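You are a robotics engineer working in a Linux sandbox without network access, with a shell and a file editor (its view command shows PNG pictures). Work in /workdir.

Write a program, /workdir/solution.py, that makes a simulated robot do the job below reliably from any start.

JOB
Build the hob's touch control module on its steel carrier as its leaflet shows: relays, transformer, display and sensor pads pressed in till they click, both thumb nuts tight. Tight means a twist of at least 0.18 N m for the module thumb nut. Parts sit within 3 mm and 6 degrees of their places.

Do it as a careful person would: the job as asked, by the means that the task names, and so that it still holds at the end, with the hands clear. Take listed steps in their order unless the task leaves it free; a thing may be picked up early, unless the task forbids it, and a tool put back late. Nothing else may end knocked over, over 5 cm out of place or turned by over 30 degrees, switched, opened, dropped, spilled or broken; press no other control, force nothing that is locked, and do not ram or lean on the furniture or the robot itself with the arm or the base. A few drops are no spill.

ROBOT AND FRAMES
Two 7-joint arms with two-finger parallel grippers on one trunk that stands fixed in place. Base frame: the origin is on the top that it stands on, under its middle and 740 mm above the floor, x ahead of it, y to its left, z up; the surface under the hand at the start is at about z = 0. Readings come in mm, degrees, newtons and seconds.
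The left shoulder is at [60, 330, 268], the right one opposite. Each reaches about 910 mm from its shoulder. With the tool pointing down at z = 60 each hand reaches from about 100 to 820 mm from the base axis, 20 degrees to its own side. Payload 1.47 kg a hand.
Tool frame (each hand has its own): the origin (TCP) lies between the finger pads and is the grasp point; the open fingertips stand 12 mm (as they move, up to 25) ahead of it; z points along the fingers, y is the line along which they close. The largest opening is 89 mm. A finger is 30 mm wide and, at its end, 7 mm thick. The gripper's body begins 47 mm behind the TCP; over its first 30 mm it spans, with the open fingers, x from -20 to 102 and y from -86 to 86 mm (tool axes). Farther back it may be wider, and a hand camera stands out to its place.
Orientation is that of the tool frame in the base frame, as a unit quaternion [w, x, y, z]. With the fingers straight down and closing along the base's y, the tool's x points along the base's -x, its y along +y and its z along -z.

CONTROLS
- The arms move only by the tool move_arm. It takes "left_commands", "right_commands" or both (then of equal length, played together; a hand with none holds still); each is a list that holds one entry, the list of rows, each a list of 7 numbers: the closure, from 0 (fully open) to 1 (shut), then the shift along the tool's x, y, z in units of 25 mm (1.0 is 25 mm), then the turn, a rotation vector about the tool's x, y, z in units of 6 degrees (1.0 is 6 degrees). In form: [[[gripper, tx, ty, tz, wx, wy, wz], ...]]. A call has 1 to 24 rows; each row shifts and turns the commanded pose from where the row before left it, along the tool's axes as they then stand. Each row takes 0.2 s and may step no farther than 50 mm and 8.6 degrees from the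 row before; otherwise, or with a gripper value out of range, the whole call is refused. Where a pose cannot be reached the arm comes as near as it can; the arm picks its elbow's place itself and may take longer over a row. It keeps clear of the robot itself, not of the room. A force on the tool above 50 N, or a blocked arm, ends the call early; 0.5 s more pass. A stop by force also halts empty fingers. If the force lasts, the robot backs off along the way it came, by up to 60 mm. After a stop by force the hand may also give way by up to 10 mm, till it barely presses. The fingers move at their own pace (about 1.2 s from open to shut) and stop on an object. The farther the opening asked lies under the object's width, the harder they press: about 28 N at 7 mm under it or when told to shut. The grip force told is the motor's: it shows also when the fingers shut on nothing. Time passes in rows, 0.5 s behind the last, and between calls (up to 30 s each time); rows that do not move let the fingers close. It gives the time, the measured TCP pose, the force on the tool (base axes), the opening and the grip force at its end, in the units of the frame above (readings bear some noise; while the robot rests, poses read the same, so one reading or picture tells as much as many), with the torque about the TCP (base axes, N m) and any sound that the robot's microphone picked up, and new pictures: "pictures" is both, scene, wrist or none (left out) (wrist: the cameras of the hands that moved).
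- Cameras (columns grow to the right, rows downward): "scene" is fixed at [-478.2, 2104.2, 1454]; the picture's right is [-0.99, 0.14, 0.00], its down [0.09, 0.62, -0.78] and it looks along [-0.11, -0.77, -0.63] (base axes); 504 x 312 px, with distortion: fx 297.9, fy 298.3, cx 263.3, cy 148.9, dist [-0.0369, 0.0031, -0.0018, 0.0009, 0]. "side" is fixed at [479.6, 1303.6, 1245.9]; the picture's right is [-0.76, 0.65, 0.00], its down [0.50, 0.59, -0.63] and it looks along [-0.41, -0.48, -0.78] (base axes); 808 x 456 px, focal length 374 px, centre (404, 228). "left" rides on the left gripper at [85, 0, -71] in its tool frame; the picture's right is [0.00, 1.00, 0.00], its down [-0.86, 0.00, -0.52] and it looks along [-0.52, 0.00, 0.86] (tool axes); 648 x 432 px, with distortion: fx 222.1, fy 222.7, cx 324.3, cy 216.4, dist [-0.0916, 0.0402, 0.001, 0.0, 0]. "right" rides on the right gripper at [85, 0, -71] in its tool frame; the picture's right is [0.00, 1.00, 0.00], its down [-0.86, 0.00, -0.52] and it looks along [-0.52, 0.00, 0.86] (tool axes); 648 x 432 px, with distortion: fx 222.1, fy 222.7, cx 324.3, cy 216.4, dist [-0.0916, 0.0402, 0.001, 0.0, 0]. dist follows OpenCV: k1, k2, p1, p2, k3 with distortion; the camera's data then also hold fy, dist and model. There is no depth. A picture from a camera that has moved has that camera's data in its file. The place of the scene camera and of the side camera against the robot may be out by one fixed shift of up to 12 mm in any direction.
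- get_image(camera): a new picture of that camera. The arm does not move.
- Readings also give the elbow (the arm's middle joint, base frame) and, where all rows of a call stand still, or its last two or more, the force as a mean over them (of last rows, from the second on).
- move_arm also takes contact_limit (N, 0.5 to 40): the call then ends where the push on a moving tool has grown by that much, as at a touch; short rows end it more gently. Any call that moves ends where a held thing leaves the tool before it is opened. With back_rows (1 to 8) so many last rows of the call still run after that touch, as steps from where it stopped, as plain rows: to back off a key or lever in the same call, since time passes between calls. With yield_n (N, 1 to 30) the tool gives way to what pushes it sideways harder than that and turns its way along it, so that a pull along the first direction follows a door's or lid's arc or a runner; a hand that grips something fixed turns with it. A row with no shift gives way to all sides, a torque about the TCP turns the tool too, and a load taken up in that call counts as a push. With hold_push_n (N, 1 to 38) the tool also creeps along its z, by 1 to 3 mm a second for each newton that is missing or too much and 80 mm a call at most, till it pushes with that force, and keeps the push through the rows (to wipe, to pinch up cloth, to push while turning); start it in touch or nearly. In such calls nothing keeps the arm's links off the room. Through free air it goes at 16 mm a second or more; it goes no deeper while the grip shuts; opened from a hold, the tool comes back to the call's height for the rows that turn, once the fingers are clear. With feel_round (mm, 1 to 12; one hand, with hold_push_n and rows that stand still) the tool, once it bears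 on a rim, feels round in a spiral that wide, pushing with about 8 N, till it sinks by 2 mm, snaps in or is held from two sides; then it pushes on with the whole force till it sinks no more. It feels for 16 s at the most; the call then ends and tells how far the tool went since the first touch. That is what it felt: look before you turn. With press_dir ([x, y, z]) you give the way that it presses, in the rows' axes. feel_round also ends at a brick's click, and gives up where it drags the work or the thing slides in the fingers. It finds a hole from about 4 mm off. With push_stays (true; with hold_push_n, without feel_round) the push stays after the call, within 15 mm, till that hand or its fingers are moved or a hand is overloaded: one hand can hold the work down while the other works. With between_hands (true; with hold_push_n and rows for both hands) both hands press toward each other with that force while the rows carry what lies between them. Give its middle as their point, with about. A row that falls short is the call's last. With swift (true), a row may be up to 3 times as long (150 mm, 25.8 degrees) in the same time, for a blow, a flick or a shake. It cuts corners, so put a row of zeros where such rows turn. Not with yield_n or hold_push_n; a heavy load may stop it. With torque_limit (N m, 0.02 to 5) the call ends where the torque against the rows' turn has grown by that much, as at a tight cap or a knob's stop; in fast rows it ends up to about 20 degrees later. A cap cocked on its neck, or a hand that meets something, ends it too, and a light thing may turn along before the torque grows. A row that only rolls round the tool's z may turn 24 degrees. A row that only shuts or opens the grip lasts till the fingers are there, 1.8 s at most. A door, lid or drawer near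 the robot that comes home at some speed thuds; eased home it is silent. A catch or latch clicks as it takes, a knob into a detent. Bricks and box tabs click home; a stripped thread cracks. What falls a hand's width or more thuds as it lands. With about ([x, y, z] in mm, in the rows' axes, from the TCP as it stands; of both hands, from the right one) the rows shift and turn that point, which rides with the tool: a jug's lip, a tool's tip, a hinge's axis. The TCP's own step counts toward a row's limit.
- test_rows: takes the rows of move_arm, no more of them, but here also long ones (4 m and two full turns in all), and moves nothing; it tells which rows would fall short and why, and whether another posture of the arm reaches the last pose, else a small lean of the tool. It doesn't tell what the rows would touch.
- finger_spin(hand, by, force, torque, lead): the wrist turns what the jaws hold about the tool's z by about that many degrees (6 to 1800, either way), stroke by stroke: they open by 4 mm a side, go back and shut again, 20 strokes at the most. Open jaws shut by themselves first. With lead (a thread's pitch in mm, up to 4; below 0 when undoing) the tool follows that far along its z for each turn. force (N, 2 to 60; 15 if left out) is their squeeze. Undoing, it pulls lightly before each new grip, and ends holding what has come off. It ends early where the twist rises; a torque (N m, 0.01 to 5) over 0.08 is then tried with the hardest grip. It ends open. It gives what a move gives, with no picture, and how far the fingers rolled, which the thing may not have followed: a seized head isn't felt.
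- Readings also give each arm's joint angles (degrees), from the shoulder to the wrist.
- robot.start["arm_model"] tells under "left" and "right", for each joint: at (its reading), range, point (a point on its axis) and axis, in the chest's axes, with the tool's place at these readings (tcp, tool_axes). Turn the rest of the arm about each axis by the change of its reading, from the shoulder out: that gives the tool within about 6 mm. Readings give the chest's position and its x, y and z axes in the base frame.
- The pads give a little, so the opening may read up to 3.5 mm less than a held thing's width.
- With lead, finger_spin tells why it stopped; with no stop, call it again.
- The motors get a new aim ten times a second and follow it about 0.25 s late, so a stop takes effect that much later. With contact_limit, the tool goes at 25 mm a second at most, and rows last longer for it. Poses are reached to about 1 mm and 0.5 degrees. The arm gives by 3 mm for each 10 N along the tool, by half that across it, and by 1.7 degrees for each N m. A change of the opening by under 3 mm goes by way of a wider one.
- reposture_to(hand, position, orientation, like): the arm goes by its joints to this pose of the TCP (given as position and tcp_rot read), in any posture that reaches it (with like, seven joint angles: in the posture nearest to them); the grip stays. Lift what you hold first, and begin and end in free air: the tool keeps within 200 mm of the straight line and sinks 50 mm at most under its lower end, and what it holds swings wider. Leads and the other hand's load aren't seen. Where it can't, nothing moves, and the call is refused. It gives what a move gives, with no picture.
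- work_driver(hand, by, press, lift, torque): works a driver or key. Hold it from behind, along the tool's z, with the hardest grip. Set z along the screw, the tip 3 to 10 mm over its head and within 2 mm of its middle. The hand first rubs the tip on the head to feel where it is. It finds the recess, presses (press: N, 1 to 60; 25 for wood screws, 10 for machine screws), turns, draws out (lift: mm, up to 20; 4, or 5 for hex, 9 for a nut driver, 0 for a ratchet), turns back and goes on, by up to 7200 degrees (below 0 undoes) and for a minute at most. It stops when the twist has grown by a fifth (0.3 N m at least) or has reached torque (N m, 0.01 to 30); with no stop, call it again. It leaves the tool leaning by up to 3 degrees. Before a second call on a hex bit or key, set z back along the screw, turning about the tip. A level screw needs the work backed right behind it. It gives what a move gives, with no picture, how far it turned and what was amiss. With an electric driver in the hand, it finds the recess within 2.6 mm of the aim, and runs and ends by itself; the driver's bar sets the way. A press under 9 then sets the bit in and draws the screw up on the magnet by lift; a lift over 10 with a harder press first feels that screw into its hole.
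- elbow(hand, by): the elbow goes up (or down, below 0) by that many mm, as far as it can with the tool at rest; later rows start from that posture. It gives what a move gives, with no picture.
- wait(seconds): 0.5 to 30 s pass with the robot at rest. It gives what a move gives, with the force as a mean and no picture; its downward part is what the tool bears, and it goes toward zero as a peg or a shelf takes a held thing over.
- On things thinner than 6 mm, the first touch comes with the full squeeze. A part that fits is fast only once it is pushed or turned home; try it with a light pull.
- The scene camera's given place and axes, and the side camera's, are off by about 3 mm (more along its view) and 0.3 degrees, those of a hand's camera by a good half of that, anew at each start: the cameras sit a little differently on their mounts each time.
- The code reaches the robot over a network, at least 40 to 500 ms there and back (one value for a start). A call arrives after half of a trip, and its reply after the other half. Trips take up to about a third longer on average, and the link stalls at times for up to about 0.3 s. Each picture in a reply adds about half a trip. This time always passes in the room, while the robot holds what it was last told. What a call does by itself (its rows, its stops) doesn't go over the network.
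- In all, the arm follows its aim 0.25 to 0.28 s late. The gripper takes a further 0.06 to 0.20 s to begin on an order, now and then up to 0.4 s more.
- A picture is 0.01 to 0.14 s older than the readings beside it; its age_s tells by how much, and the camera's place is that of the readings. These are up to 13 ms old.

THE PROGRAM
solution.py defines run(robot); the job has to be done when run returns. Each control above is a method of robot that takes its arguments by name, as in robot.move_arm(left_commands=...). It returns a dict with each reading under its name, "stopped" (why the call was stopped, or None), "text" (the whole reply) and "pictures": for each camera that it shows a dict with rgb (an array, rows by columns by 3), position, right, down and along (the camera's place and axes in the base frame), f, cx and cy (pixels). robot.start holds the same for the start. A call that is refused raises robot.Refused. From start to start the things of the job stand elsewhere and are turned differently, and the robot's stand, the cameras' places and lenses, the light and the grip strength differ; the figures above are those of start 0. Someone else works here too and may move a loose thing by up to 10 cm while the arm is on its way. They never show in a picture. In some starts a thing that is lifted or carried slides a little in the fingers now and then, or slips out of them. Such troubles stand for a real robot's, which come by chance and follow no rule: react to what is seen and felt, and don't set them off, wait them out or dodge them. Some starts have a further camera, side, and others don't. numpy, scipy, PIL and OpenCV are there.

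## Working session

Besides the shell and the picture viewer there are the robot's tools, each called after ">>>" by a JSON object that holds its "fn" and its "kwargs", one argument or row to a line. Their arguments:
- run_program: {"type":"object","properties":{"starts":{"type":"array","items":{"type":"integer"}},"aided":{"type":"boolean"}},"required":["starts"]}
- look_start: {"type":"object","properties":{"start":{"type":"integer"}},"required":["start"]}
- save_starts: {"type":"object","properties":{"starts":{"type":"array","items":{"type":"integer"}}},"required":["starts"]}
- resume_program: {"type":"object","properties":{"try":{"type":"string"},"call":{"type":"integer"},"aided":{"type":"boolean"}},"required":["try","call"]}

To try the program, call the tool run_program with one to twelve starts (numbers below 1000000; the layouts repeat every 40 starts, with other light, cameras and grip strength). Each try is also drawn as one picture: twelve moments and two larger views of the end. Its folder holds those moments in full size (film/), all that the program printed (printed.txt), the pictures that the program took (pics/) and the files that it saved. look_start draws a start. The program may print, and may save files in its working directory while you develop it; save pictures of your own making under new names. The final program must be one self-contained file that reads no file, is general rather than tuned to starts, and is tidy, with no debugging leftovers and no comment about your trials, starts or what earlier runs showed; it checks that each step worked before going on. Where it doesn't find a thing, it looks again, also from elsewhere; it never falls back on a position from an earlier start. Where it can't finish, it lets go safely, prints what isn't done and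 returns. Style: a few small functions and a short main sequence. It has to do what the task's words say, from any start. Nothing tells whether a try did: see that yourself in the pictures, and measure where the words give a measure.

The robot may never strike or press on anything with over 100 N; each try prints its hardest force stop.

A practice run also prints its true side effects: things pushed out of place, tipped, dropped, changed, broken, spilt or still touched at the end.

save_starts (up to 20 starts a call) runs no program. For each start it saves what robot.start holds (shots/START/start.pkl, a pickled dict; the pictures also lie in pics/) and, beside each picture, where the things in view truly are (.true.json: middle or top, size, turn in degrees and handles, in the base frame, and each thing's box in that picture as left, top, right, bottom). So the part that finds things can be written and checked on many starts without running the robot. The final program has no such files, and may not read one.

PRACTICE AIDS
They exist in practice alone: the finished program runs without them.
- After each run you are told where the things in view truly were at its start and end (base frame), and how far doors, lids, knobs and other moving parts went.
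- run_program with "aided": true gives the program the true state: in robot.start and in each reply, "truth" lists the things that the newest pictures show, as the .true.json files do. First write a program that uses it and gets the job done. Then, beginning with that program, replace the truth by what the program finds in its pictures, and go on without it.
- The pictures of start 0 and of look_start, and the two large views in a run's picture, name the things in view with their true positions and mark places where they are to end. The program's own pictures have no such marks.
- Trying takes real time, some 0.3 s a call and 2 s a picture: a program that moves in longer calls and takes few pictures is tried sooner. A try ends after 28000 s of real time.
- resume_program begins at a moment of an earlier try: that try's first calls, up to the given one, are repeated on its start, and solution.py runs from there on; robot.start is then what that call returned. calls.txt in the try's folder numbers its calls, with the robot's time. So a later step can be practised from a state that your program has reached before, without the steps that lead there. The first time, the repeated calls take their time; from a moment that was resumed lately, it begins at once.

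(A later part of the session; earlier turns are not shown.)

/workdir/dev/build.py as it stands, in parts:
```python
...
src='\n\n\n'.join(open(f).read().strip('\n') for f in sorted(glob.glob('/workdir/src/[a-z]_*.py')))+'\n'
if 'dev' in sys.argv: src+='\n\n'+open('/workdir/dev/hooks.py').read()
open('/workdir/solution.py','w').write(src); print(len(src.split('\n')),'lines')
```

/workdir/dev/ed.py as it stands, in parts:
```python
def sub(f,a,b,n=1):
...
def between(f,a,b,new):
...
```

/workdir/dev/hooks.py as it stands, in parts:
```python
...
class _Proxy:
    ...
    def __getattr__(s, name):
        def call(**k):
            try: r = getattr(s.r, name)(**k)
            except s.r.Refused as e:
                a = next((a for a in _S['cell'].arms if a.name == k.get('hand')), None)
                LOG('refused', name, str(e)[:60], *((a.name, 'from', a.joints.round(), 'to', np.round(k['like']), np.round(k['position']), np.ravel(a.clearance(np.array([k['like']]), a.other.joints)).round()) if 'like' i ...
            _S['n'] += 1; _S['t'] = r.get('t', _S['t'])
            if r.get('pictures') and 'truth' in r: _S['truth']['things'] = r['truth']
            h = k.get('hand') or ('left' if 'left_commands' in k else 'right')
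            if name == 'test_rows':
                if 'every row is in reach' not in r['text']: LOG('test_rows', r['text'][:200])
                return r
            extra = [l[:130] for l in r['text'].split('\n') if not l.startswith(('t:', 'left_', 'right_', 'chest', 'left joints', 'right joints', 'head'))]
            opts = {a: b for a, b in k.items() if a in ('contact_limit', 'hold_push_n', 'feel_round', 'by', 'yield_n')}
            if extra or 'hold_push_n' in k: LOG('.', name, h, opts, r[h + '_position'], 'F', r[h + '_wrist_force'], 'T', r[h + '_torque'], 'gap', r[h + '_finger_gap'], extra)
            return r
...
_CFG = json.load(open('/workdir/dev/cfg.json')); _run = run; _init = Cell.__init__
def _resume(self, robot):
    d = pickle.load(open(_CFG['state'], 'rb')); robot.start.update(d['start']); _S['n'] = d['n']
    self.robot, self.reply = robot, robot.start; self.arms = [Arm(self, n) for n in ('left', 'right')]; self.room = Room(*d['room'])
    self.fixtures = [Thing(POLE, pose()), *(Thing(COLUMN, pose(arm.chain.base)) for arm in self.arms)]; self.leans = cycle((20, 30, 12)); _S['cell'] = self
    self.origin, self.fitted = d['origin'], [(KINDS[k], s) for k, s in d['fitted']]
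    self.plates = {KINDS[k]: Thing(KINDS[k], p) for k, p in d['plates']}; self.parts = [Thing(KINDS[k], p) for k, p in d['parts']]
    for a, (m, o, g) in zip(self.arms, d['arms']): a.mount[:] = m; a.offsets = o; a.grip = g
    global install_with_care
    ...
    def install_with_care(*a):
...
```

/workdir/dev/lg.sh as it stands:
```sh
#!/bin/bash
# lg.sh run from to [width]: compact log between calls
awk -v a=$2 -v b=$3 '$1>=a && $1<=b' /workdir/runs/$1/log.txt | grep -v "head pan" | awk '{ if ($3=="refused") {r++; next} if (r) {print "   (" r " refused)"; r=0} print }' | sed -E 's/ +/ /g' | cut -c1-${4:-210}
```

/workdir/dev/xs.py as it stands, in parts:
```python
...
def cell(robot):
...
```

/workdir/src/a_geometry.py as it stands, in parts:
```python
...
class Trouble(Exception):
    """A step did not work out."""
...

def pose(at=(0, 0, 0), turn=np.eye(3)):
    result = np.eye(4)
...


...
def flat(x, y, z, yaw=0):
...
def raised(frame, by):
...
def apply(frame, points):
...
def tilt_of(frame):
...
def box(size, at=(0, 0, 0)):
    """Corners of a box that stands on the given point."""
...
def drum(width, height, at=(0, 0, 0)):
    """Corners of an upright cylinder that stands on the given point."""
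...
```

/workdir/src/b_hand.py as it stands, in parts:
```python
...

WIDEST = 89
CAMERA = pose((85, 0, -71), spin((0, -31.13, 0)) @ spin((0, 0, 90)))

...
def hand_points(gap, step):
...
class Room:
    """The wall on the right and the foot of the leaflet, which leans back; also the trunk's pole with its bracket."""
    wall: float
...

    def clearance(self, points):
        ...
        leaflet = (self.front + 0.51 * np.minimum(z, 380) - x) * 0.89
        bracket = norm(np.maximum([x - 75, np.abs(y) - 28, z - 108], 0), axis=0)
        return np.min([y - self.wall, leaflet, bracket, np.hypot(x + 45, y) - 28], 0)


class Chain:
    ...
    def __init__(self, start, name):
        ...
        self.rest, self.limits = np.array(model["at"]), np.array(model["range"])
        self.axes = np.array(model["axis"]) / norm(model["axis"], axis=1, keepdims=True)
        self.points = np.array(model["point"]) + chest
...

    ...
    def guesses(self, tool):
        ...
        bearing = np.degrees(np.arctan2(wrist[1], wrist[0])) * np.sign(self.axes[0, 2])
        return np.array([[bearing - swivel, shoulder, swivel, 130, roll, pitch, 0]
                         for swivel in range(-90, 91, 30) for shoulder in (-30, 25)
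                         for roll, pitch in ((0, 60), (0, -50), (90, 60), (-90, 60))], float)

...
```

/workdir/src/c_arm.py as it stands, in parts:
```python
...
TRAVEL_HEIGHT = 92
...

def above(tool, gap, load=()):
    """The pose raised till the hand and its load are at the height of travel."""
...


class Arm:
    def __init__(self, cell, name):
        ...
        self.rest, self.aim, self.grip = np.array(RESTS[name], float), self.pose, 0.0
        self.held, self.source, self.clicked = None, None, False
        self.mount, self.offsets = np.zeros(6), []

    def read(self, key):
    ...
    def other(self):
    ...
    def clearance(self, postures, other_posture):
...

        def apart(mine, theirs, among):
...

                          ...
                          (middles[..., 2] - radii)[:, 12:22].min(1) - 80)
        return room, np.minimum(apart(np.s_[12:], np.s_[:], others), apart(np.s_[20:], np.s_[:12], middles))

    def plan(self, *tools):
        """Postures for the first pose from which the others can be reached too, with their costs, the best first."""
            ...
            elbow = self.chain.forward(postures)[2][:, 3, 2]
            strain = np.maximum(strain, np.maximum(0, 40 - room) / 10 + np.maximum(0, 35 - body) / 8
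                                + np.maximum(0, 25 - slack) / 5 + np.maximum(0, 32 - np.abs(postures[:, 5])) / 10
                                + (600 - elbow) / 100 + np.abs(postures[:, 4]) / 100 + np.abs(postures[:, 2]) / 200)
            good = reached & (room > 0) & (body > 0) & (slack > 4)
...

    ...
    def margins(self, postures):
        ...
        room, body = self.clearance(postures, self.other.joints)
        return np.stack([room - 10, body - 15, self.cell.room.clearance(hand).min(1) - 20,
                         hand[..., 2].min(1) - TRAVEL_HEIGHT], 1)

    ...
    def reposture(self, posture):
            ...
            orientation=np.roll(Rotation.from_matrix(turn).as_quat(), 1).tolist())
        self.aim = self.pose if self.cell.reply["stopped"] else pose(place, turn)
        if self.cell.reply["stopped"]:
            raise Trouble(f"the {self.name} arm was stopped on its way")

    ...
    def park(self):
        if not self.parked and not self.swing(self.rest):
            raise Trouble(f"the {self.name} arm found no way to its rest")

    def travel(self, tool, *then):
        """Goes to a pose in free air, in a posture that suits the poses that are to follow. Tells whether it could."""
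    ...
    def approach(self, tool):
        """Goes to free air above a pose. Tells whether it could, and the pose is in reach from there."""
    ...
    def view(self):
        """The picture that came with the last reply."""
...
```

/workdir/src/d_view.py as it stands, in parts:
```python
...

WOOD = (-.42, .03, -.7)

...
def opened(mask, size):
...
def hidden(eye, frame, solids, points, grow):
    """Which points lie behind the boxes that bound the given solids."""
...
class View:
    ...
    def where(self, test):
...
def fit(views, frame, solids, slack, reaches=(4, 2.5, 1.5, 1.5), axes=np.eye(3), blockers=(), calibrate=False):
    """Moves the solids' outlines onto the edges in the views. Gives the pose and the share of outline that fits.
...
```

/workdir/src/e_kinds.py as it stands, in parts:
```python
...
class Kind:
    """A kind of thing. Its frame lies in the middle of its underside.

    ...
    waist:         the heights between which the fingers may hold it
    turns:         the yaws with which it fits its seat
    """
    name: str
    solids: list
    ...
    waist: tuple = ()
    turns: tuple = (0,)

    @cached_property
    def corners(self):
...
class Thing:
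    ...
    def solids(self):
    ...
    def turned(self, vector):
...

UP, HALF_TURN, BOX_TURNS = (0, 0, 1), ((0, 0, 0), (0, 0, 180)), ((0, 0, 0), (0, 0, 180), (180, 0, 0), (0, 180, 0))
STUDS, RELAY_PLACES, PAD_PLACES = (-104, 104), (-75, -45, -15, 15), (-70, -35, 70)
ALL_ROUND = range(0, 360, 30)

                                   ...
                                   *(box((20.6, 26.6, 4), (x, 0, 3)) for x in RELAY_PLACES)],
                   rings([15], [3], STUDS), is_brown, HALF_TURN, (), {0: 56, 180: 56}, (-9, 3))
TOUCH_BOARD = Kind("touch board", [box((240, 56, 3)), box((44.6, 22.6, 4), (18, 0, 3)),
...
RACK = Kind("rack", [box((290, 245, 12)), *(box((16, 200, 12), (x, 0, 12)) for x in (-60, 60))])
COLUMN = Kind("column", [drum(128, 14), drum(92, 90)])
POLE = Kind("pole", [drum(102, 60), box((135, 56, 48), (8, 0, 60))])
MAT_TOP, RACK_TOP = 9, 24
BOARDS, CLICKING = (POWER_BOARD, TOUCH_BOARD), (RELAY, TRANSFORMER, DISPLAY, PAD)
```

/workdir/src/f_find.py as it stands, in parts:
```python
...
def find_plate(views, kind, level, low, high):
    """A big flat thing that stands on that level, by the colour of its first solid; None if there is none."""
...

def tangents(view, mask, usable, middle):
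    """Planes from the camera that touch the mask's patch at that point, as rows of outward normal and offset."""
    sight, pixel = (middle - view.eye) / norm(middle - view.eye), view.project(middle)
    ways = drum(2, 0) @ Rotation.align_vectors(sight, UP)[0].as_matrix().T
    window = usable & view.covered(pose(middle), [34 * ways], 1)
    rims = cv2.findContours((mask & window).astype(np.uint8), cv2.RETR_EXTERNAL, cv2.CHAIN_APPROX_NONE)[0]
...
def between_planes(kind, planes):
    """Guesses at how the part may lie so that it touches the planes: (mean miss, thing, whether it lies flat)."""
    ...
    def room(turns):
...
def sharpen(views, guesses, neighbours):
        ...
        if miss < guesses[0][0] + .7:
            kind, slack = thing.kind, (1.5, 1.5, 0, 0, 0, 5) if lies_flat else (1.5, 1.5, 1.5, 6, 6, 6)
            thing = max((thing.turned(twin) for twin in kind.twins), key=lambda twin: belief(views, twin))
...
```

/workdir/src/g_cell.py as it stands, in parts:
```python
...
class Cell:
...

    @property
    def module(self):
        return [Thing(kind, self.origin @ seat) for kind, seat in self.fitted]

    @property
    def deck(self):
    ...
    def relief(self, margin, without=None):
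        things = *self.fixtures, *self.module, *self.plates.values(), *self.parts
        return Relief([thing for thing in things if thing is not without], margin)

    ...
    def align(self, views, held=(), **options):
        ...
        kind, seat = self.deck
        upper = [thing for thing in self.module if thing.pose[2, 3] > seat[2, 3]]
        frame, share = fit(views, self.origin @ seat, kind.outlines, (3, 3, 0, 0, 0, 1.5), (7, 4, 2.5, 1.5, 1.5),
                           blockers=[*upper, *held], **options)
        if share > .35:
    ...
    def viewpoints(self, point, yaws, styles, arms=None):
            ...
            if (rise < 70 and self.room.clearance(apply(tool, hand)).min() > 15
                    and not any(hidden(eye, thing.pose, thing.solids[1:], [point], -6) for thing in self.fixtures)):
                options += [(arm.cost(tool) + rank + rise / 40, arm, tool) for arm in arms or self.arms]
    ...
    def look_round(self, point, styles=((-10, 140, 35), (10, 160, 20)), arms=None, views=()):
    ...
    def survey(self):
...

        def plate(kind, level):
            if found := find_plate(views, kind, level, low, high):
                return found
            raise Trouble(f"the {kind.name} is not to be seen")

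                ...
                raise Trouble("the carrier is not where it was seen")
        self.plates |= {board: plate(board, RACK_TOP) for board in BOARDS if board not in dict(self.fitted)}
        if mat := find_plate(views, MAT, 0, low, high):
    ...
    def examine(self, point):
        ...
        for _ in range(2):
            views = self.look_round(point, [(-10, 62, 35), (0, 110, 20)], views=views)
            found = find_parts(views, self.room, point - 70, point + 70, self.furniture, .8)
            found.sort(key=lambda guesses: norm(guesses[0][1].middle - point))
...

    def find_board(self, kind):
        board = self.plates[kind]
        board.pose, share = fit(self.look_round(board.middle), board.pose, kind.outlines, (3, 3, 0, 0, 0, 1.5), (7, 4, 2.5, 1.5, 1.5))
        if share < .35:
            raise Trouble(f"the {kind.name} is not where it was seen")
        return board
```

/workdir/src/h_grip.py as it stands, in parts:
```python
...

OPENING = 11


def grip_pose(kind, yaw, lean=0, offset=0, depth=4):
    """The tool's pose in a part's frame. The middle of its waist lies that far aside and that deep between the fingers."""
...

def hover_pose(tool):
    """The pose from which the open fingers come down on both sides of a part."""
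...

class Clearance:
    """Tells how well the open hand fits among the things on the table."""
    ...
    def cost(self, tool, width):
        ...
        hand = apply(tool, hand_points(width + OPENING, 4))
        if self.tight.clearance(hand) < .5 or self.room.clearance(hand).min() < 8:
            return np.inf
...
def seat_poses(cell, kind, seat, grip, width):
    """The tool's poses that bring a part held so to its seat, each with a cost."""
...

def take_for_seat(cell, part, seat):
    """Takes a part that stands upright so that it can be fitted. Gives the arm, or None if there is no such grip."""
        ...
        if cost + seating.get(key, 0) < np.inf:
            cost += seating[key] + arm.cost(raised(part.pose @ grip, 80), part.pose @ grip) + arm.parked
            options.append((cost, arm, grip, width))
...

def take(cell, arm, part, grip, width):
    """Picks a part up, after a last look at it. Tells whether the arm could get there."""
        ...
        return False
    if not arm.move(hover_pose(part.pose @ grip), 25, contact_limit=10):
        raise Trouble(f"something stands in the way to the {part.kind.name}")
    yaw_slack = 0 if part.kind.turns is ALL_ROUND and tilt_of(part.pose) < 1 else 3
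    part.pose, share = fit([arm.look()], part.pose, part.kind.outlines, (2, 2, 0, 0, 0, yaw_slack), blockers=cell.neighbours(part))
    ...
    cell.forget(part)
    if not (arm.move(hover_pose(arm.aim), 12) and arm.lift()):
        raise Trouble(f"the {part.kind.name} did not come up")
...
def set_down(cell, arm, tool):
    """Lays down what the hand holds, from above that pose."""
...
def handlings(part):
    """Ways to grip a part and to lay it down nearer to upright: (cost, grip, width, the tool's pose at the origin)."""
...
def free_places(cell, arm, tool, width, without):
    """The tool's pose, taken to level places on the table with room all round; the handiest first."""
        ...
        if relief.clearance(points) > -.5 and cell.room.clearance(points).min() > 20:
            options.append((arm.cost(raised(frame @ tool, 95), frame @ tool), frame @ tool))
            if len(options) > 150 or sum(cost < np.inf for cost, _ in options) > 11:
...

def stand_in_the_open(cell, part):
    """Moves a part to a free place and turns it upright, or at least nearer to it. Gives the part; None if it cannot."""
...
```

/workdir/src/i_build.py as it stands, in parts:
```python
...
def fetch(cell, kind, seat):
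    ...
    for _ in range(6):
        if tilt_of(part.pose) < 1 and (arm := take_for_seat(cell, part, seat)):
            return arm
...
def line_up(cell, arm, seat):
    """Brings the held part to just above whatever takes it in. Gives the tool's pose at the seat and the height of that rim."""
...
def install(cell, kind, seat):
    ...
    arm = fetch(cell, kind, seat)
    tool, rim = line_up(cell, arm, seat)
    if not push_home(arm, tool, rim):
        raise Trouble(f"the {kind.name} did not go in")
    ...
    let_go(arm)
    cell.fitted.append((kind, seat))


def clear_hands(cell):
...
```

View /workdir/pics/a.png

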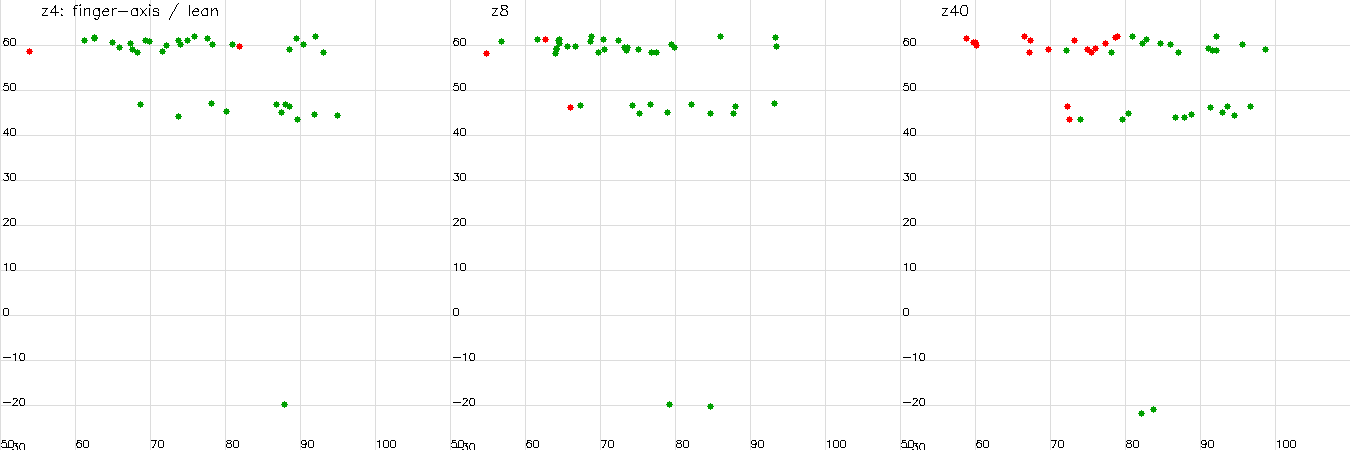

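```bash
cd /workdir; cp -r src backup/src_ctx4
cd dev; python - <<'E'
from ed import *
H,A,K,F,C,G,B='src/b_hand.py','src/c_arm.py','src/e_kinds.py','src/f_find.py','src/g_cell.py','src/h_grip.py','src/i_build.py'
sub(H,'''also the trunk's pole with its bracket."""''','''also the trunk's pole and the plate that juts from it."""''')
sub(H,'''        bracket = norm(np.maximum([x - 75, np.abs(y) - 28, z - 108], 0), axis=0)
        return np.min([y - self.wall, leaflet, bracket, np.hypot(x + 45, y) - 28], 0)''','''        plate = norm(np.maximum([x - 75, np.abs(y) - 28, np.abs(z - 97) - 11], 0), axis=0)
        foot = norm(np.maximum([np.hypot(x, y) - 50, z - 90], 0), axis=0)
        return np.min([y - self.wall, leaflet, plate, foot, np.hypot(x + 45, y) - 28], 0)''')
sub(H,'''        self.axes = np.array(model["axis"])''','''        self.limits[5, 0] = LEAST_WRIST_BEND
        self.axes = np.array(model["axis"])''')
sub(H,"WIDEST = 89\n","WIDEST, LEAST_WRIST_BEND = 89, 18\n")
sub(H,'''        return np.array([[bearing - swivel, shoulder, swivel, 130, roll, pitch, 0]
                         for swivel in range(-90, 91, 30) for shoulder in (-30, 25)
                         for roll, pitch in ((0, 60), (0, -50), (90, 60), (-90, 60))], float)''','''        return np.array([[bearing - swivel, shoulder, swivel, 130, roll, 70, 0]
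                         for swivel in range(-90, 91, 30) for shoulder in (-30, 25) for roll in (-70, 0, 70)], float)''')
between(A,'def above(tool','class Arm','''def backed(tool, rise):
    """The pose drawn back by that height: in the plane of the fingers, and toward the side to which the hand leans."""
    way = UP - .6 * tool[:3, 2] * (1, 1, 0)
    way -= tool[:3, 1] * (way @ tool[:3, 1])
    return pose(rise * way / way[2]) @ tool


def above(tool, gap, load=()):
    """The pose drawn back till the hand and its load are at the height of travel."""
    lowest = apply(tool, [*hand_points(round(gap), 100), *load])[:, 2].min()
    return backed(tool, max(0, TRAVEL_HEIGHT + 6 - lowest))


''')
sub(K,"UP, HALF_TURN, BOX_TURNS = (0, 0, 1), ((0, 0, 0), (0, 0, 180)),","HALF_TURN, BOX_TURNS = ((0, 0, 0), (0, 0, 180)),")
sub('src/a_geometry.py',"def pose(at","UP = (0, 0, 1)\n\n\ndef pose(at")
sub(A,"self.held, self.source, self.clicked = None, None, False","self.held, self.source, self.clicked, self.parked, self.setbacks = None, None, False, False, 0")
sub(A,'''    @property
    def parked(self):
        return np.abs(self.joints - self.rest).max() < 10

''','')
sub(A,"np.minimum(apart(np.s_[12:], np.s_[:], others), apart(np.s_[20:], np.s_[:12], middles))","np.minimum(apart(np.s_[12:], np.s_[:], others), apart(np.s_[20:], np.s_[:12], middles)) - 26")
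sub(A,'''np.maximum(0, 35 - body) / 8
                                + np.maximum(0, 25 - slack) / 5 + np.maximum(0, 32 - np.abs(postures[:, 5])) / 10
                                + (600 - elbow) / 100 + np.abs(postures[:, 4]) / 100 + np.abs(postures[:, 2]) / 200)''','''np.maximum(0, 20 - body) / 6
                                + np.maximum(0, 25 - slack) / 6 + (600 - elbow) / 100
                                + np.abs(postures[:, 4]) / 100 + np.abs(postures[:, 2]) / 200)''')
sub(A,"room - 10, body - 15,","room - 10, body - 4,")
sub(A,'''        self.aim = self.pose if self.cell.reply["stopped"] else pose(place, turn)
''','''        self.aim, self.parked = self.pose if self.cell.reply["stopped"] else pose(place, turn), False
''')
sub(A,'''found no way to its rest")
''','''found no way to its rest")
        self.parked = True
''')
sub(K,'''POLE = Kind("pole", [drum(102, 60), box((135, 56, 48), (8, 0, 60))])''','''FOOT = Kind("foot of the trunk", [drum(102, 60), drum(84, 95)])
OVERHANG = Kind("plate on the trunk", [box((135, 56, 22), (8, 0, 86))])''')
sub(K,"[drum(128, 14), drum(92, 90)]","[drum(128, 14), drum(92, 200)]")
sub(C,"self.fixtures = [Thing(POLE, pose()), *(Thing(COLUMN, pose(arm.chain.base)) for arm in self.arms)]","self.fixtures = [Thing(OVERHANG, pose()), Thing(FOOT, pose()), *(Thing(COLUMN, pose(arm.chain.base)) for arm in self.arms)]")
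sub(C,"if thing is not without], margin)","if thing is not without and thing.kind is not OVERHANG], margin)")
sub(C,"thing.pose[2, 3] > seat[2, 3]]","thing.pose[2, 3] > seat[2, 3] + 1]")
sub(C,'''                    and not any(hidden(eye, thing.pose, thing.solids[1:], [point], -6) for thing in self.fixtures)):''','''                    and all(hidden(eye, thing.pose, thing.solids[-1:], drum(30, 0, point), 0).mean() < .3 for thing in self.fixtures)):''')
sub(C,'''[(-10, 62, 35), (0, 110, 20)], views=views)
''','''[(-10, 62, 35), (0, 110, 20), (-20, 80, 55), (-10, 150, 42)], views=views)
            if not views:
                return None
''')
sub(F,"(1.5, 1.5, 0, 0, 0, 5) if lies_flat","(1.5, 1.5, .6, 0, 0, 5) if lies_flat")
between(G,'def hover_pose','class Clearance','')
s=open('/workdir/'+G).read()
s=s.replace('hover_pose(part.pose @ grip)','backed(part.pose @ grip, HOVER)').replace('hover_pose(tool)','backed(tool, HOVER)').replace('hover_pose(arm.aim)','backed(arm.aim, HOVER)').replace('OPENING = 11','OPENING, HOVER, UPRIGHT = 11, 34, 4')
s=s.replace('arm.cost(raised(part.pose @ grip, 80), part.pose @ grip) + arm.parked','arm.cost(backed(part.pose @ grip, 80), part.pose @ grip) + arm.parked + 3 * arm.setbacks')
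s=s.replace('tilt_of(part.pose) < 1 else','tilt_of(part.pose) < UPRIGHT else').replace('arm.cost(raised(frame @ tool, 95)','arm.cost(backed(frame @ tool, 95)')
s=s.replace('''        if self.tight.clearance(hand) < .5 or self.room.clearance(hand).min() < 8:''','''        way = np.vstack([apply(backed(tool, rise), hand_points(width + OPENING, 15)) for rise in (0, 30, 60, 90)])
        if self.tight.clearance(hand) < .5 or self.room.clearance(way).min() < 8:''')
open('/workdir/'+G,'w').write(s)
s=open('/workdir/'+G).read(); s=s[:s.index('def stand_in_the_open')]+'''def reachable_handlings(cell, part):
    """The handlings for which there is room and reach, two at most for each way of holding the hand."""
    clearance, tried = Clearance(cell, part), Counter()
    for cost, grip, width, release in sorted(handlings(part), key=lambda handling: handling[0]):
        tool = part.pose @ grip
        way = tuple(np.round(tool[:3, :3].ravel(), 2))
        if tried[way] < 2 and (extra := clearance.cost(tool, width)) < np.inf:
            tried[way] += 1
            for arm in cell.arms:
                if (reach := arm.cost(backed(tool, 90), tool)) < np.inf:
                    yield cost + extra + reach / 2, arm, grip, width, release


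def stand_in_the_open(cell, part):
    """Moves a part to a free place and turns it upright, or at least nearer to it. Gives the part; None if it cannot."""
    options = reachable_handlings(cell, part)
    for _ in range(4):
        for _, arm, grip, width, release in sorted(islice(options, 8), key=lambda option: option[0])[:5]:
            places = free_places(cell, arm, release, width, part)
            if places and take(cell, arm, part, grip, width):
                for tool in places:
                    if arm.approach(tool):
                        return set_down(cell, arm, tool)
                raise Trouble(f"no free place for the {part.kind.name} is in reach")
    return None
'''
open('/workdir/'+G,'w').write(s)
sub(B,"if tilt_of(part.pose) < 1 and (arm","if tilt_of(part.pose) < UPRIGHT and (arm")
sub(B,'''    tool, rim = line_up(cell, arm, seat)
''','''    arm.setbacks += 1
    tool, rim = line_up(cell, arm, seat)
''')
sub(B,'''    cell.fitted.append((kind, seat))
''','''    cell.fitted.append((kind, seat))
    arm.setbacks = arm.other.setbacks = 0
''')
sub('dev/hooks.py',"[Thing(POLE, pose()), *","[Thing(OVERHANG, pose()), Thing(FOOT, pose()), *")
sub('dev/hooks.py',"""            _S['n'] += 1;""","""            if _S['t'] > _CFG.get('tmax', 4200): raise SystemExit('dev time cap')
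            _S['n'] += 1;""")
E
grep -n "POLE\|hover_pose" /workdir/src/*.py; cp /tmp/plan.py /workdir/dev/plan.py; time python plan.py 2 3 4 16 18 28 30 35 36 38 | cut -c1-170
```

```text
2 relay [ 112. -428.   10.] tilt 0 right lean 60 off/depth -10.0 6.0 -> lean 60 [ 250. -237.   10.] tilt 0 4.7s
2 relay [ 315. -214.    8.] tilt 90 right lean 12 off/depth -5.0 2.5 -> lean 68 [ 250. -497.   11.] tilt 10 2.1s
2 thumb nut [ 112. -511.    7.] tilt 0 right lean 10 off/depth -0.0 6.0 -> lean 10 [ 370. -217.    7.] tilt 0 8.0s
2 thumb nut [ 457. -315.    8.] tilt 12 right lean 0 off/depth -0.0 6.0 -> lean 12 [270.  83.   7.] tilt 0 3.5s
2 sensor pad [ 152. -406.    8.] tilt 0 right lean 45 off/depth -10.0 4.0 -> lean 45 [ 290. -217.    8.] tilt 0 11.5s
2 sensor pad [ 345. -510.   11.] tilt 136 right lean 0 off/depth -10.0 6.0 -> lean 46 [ 370. -337.    8.] tilt 90 3.0s
3 transformer [ 464. -486.   15.] tilt 14 right lean 0 off/depth 0.0 6.0 -> lean 14 [410.  46.  12.] tilt 0 2.0s
3 spacer [ 160. -372.   15.] tilt 0 right lean 45 off/depth -0.0 4.0 -> lean 45 [ 330. -274.   24.] tilt 0 11.1s
3 display [ 117. -258.    7.] tilt 0 left lean 45 off/depth -10.0 6.0 -> lean 45 [350. 186.   7.] tilt 0 2.6s
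4 relay [ 146. -476.   19.] tilt 0 right lean 20 off/depth 0.0 4.0 -> lean 20 [330. -53.  10.] tilt 0 5.1s
4 relay [  99. -532.    8.] tilt 90 right lean 60 off/depth -10.0 2.5 -> lean 20 [330. -53.  11.] tilt 10 2.5s
4 spacer [  11. -415.   15.] tilt 0 right lean 45 off/depth 0.0 4.0 -> lean 45 [ 170. -633.   15.] tilt 0 8.6s
4 sensor pad [ 100. -657.    7.] tilt 0 right lean 0 off/depth 0.0 6.0 -> lean 0 [310. 167.   8.] tilt 0 4.3s
16 relay [ 216. -445.   12.] tilt 29 right lean 20 off/depth 0.0 6.0 -> lean 9 [390. 114.  10.] tilt 0 2.1s
16 relay [ 216. -160.    8.] tilt 90 left lean 12 off/depth -5.0 2.5 -> lean 68 [170. 154.  11.] tilt 10 2.0s
16 transformer [  88. -500.   12.] tilt 0 right lean 45 off/depth -5.0 6.0 -> lean 45 [ 370. -346.   12.] tilt 0 6.5s
16 spacer [103. -43.  15.] tilt 0 left lean 20 off/depth -0.0 6.0 -> lean 20 [210. 114.  15.] tilt 0 5.5s
16 spacer [ 397. -464.    8.] tilt 90 right lean 12 off/depth 0.0 4.0 -> lean 68 [ 370. -426.   16.] tilt 10 4.1s
16 display [  40. -224.    7.] tilt 0 right lean 45 off/depth -10.0 6.0 -> lean 45 [ 270. -506.    7.] tilt 0 3.9s
18 thumb nut [ 459. -144.   10.] tilt 41 left lean 0 off/depth -5.0 2.5 -> lean 41 [390.  70.   7.] tilt 0 2.7s
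18 thumb nut [ 457. -207.   11.] tilt 47 left lean 10 off/depth -10.0 2.5 -> lean 57 [430. 170.   7.] tilt 0 2.7s
28 relay [ 497. -176.   10.] tilt 0 left lean 12 off/depth 0.0 6.0 -> lean 12 [250. -17.  10.] tilt 0 2.0s
28 thumb nut [ 156. -393.    7.] tilt 0 right lean 45 off/depth -10.0 6.0 -> lean 45 [ 390. -337.    7.] tilt 0 8.2s
28 thumb nut [ 187. -268.    7.] tilt 180 left lean 0 off/depth -5.0 4.0 -> lean 68 [270. 222.  15.] tilt 112 3.3s
28 sensor pad [ 464. -312.    8.] tilt 90 right lean 6 off/depth -10.0 4.0 -> lean 68 [ 270. -437.    9.] tilt 16 2.9s
28 sensor pad [ 247. -117.    8.] tilt 93 left lean 12 off/depth -10.0 2.5 -> lean 68 [ 350. -137.    9.] tilt 13 2.6s
30 relay [133.  64.  10.] tilt 0 right lean 6 off/depth -0.0 6.0 -> lean 6 [430. 207.  10.] tilt 0 1.8s
30 relay [ 472. -136.    8.] tilt 90 left lean 6 off/depth -0.0 6.0 -> lean 6 [430.  47.   8.] tilt 90 1.4s
30 sensor pad [111. -65.   8.] tilt 0 left lean 12 off/depth 0.0 4.0 -> lean 12 [ 170. -113.    8.] tilt 0 3.3s
30 sensor pad [99. 27.  8.] tilt 0 right lean 25 off/depth -5.0 2.5 -> lean 25 [370. -93.   7.] tilt 0 4.1s
35 relay [ 194. -273.    8.] tilt 90 left lean 6 off/depth -5.0 4.0 -> lean 68 [170.  75.  12.] tilt 16 2.8s
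35 transformer [ 203. -423.   21.] tilt 0 right lean 20 off/depth 0.0 6.0 -> lean 20 [190.  75.  12.] tilt 0 5.1s
35 spacer [  15. -408.   15.] tilt 0 right lean 45 off/depth 0.0 4.0 -> lean 45 [ 290. -465.   15.] tilt 0 7.1s
35 sensor pad [ 133. -481.    7.] tilt 0 right lean 12 off/depth -0.0 4.0 -> lean 12 [190.  95.   7.] tilt 0 9.0s
36 relay [80. 88. 10.] tilt 0 right lean 12 off/depth -0.0 6.0 -> lean 12 [270. -73.  10.] tilt 0 1.8s
36 relay [444. -12.   8.] tilt 90 right lean 12 off/depth -5.0 2.5 -> lean 68 [ 250. -253.   11.] tilt 10 2.7s
36 relay [ 204. -110.    8.] tilt 90 right lean 12 off/depth -5.0 2.5 -> lean 68 [ 370. -313.   11.] tilt 10 2.0s
36 thumb nut [  69. -253.    7.] tilt 0 right lean 60 off/depth -10.0 6.0 -> lean 60 [190. -33.   7.] tilt 0 4.1s
36 display [ 471. -248.    9.] tilt 90 left lean 6 off/depth 0.0 6.0 -> lean 6 [ 350. -233.    9.] tilt 90 1.2s
36 sensor pad [ 307. -301.    8.] tilt 90 left lean 6 off/depth -10.0 4.0 -> lean 68 [170. -13.   9.] tilt 16 1.7s
38 relay [ 471. -309.    8.] tilt 90 left lean 12 off/depth -5.0 2.5 -> lean 68 [250. 136.  11.] tilt 10 1.4s
38 transformer [85. 43. 12.] tilt 0 left lean 45 off/depth 0.0 4.0 -> lean 45 [170. -44.  12.] tilt 0 1.6s
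real	4m35.077s
user	4m32.612s
sys	0m1.820s
```

```bash
cd /workdir; grep -h "fit find_board" runs/030_start*/log.txt | grep -o "share.*" | sort | uniq -c | tr '\n' ' '; cd dev; python - <<'E'
from ed import *
H,A,K,F,C,G,B='src/b_hand.py','src/c_arm.py','src/e_kinds.py','src/f_find.py','src/g_cell.py','src/h_grip.py','src/i_build.py'
sub(F,'''def tangents(view, mask, usable, middle):
    """Planes from the camera that touch the mask's patch at that point, as rows of outward normal and offset."""''','''def tangents(view, mask, usable, middle, reach=34):
    """Planes from the camera that touch the mask's patch at that point, as rows of outward normal and offset."""''')
sub(F,"[34 * ways]","[reach * ways]")
sub(C,'''        def plate(kind, level):
            if found := find_plate(views, kind, level, low, high):
                return found
''','''        def plate(kind, *levels):
            for level in levels:
                if found := find_plate(views, kind, level, low, high):
                    return found
''')
sub(C,"plate(board, RACK_TOP) for","plate(board, RACK_TOP, 0, 50) for")
s=open('/workdir/'+C).read(); s=s[:s.index('    def find_board')]+'''    def find_board(self, kind):
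        """A board, seen from close by. One that has been dropped need not lie level."""
        board = self.plates[kind]
        views = self.look_round(board.middle)
        fits = [fit(views, board.pose, kind.outlines, (3, 3, 0, 0, 0, 1.5), WIDE_SEARCH)]
        if views and fits[0][1] < .6:
            planes = np.vstack([tangents(view, opened(view.where(kind.colour), 3), view.clear, board.middle, 170) for view in views])
            fits += [fit(views, guess.turned(twin).pose, kind.outlines, 3, WIDE_SEARCH)
                     for _, guess, _ in between_planes(kind, planes) if tilt_of(guess.pose) < 60 for twin in kind.twins]
        board.pose, share = max(fits, key=lambda result: result[1])
        if share < .35:
            raise Trouble(f"the {kind.name} is not where it was seen")
        return board
'''
s=s.replace("(3, 3, 0, 0, 0, 1.5), (7, 4, 2.5, 1.5, 1.5),","(3, 3, 0, 0, 0, 1.5), WIDE_SEARCH,").replace("blockers=[*upper, *held]","blockers=[*upper, *held, *self.plates.values()]")
open('/workdir/'+C,'w').write(s)
sub('src/d_view.py',"WOOD = (-.42, .03, -.7)","WOOD, WIDE_SEARCH = (-.42, .03, -.7), (7, 4, 2.5, 1.5, 1.5)")
sub(K,'''    turns:         the yaws with which it fits its seat
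''','''    turns:         the yaws with which it fits its seat
    holds:         how far aside and how deep the middle of its waist may lie between the fingers when it is fitted
''')
sub(K,'''    turns: tuple = (0,)
''','''    turns: tuple = (0,)
    holds: tuple = ((0, 4),)
''')
s=open('/workdir/'+K).read()
s=s.replace("{0: 56, 180: 56}, (-9, 3))","{0: 56, 180: 56}, (0, 3), (0,), EDGE_HOLDS)").replace("ALL_ROUND = range(0, 360, 30)","ALL_ROUND, EDGE_HOLDS = range(0, 360, 30), tuple(product((0, -40, 40), (8.5, 4, 1)))")
open('/workdir/'+K,'w').write(s)
between(G,'def take_for_seat','def take(','''def take_for_seat(cell, part, seat, hold):
    """Takes a part so that it can be fitted. Gives the arm, or None if there is no such grip."""
    kind, clearance, options, seating = part.kind, Clearance(cell, part), [], {}
    for (yaw, width), arm in product(kind.widths.items(), cell.arms):
        grip, key = grip_pose(kind, yaw, 0, *hold), (arm, yaw if kind.turns is not ALL_ROUND else 0)
        cost = clearance.cost(part.pose @ grip, width) + 2 * (width != kind.widths[0])
        if cost < np.inf and key not in seating:
            seating[key] = min((extra + arm.cost(raised(tool, 60), tool)
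                                for extra, tool in seat_poses(cell, kind, seat, grip, width)), default=np.inf)
        if cost + seating.get(key, 0) < np.inf:
            cost += seating[key] + arm.cost(backed(part.pose @ grip, 80), part.pose @ grip) + arm.parked + 3 * arm.setbacks
            options.append((cost, arm, grip, width))
    for cost, arm, grip, width in sorted(options, key=lambda option: option[0])[:6]:
        if cost < np.inf and take(cell, arm, part, grip, width):
            return arm
    return None


''')
sub(G,"def grip_pose(kind, yaw, lean=0, offset=0, depth=4):","def grip_pose(kind, yaw, lean, offset, depth):")
sub(B,'''        if tilt_of(part.pose) < UPRIGHT and (arm := take_for_seat(cell, part, seat)):
            return arm
''','''        for hold in kind.holds:
            if (kind in BOARDS or tilt_of(part.pose) < UPRIGHT) and (arm := take_for_seat(cell, part, seat, hold)):
                return arm
''')
sub('dev/plan.py',"take_for_seat(c,p,flat(xx,0,z))","take_for_seat(c,p,flat(xx,0,z),k.holds[0])")
E
grep -n "yaw_slack" /workdir/src/h_grip.py | head -2; echo '{}' > cfg.json; python build.py dev; python plan.py 0 | cut -c1-150
```

```text
      2 share 0.74       2 share 0.75       1 share 0.77       4 share 0.78       5 share 0.80       4 share 0.81       2 share 0.82       1 share 0.83       1 share 0.84       1 share 0.85       1 share 0.86 59:    yaw_slack = 0 if part.kind.turns is ALL_ROUND and tilt_of(part.pose) < UPRIGHT else 3
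60:    part.pose, share = fit([arm.look()], part.pose, part.kind.outlines, (2, 2, 0, 0, 0, yaw_slack), blockers=cell.neighbours(part))
1575 lines
0 relay [223. -17.   8.] tilt 90 left lean 0 off/depth 0.0 2.5 -> lean 68 [250. 247.  15.] tilt 22 2.0s
0 transformer [308. -40.  24.] tilt 10 left lean 6 off/depth 0.0 6.0 -> lean 16 [290. -33.  12.] tilt 0 1.5s
0 thumb nut [457. -91.   8.] tilt 12 left lean 0 off/depth -0.0 6.0 -> lean 12 [350. -73.   7.] tilt 0 2.9s
```

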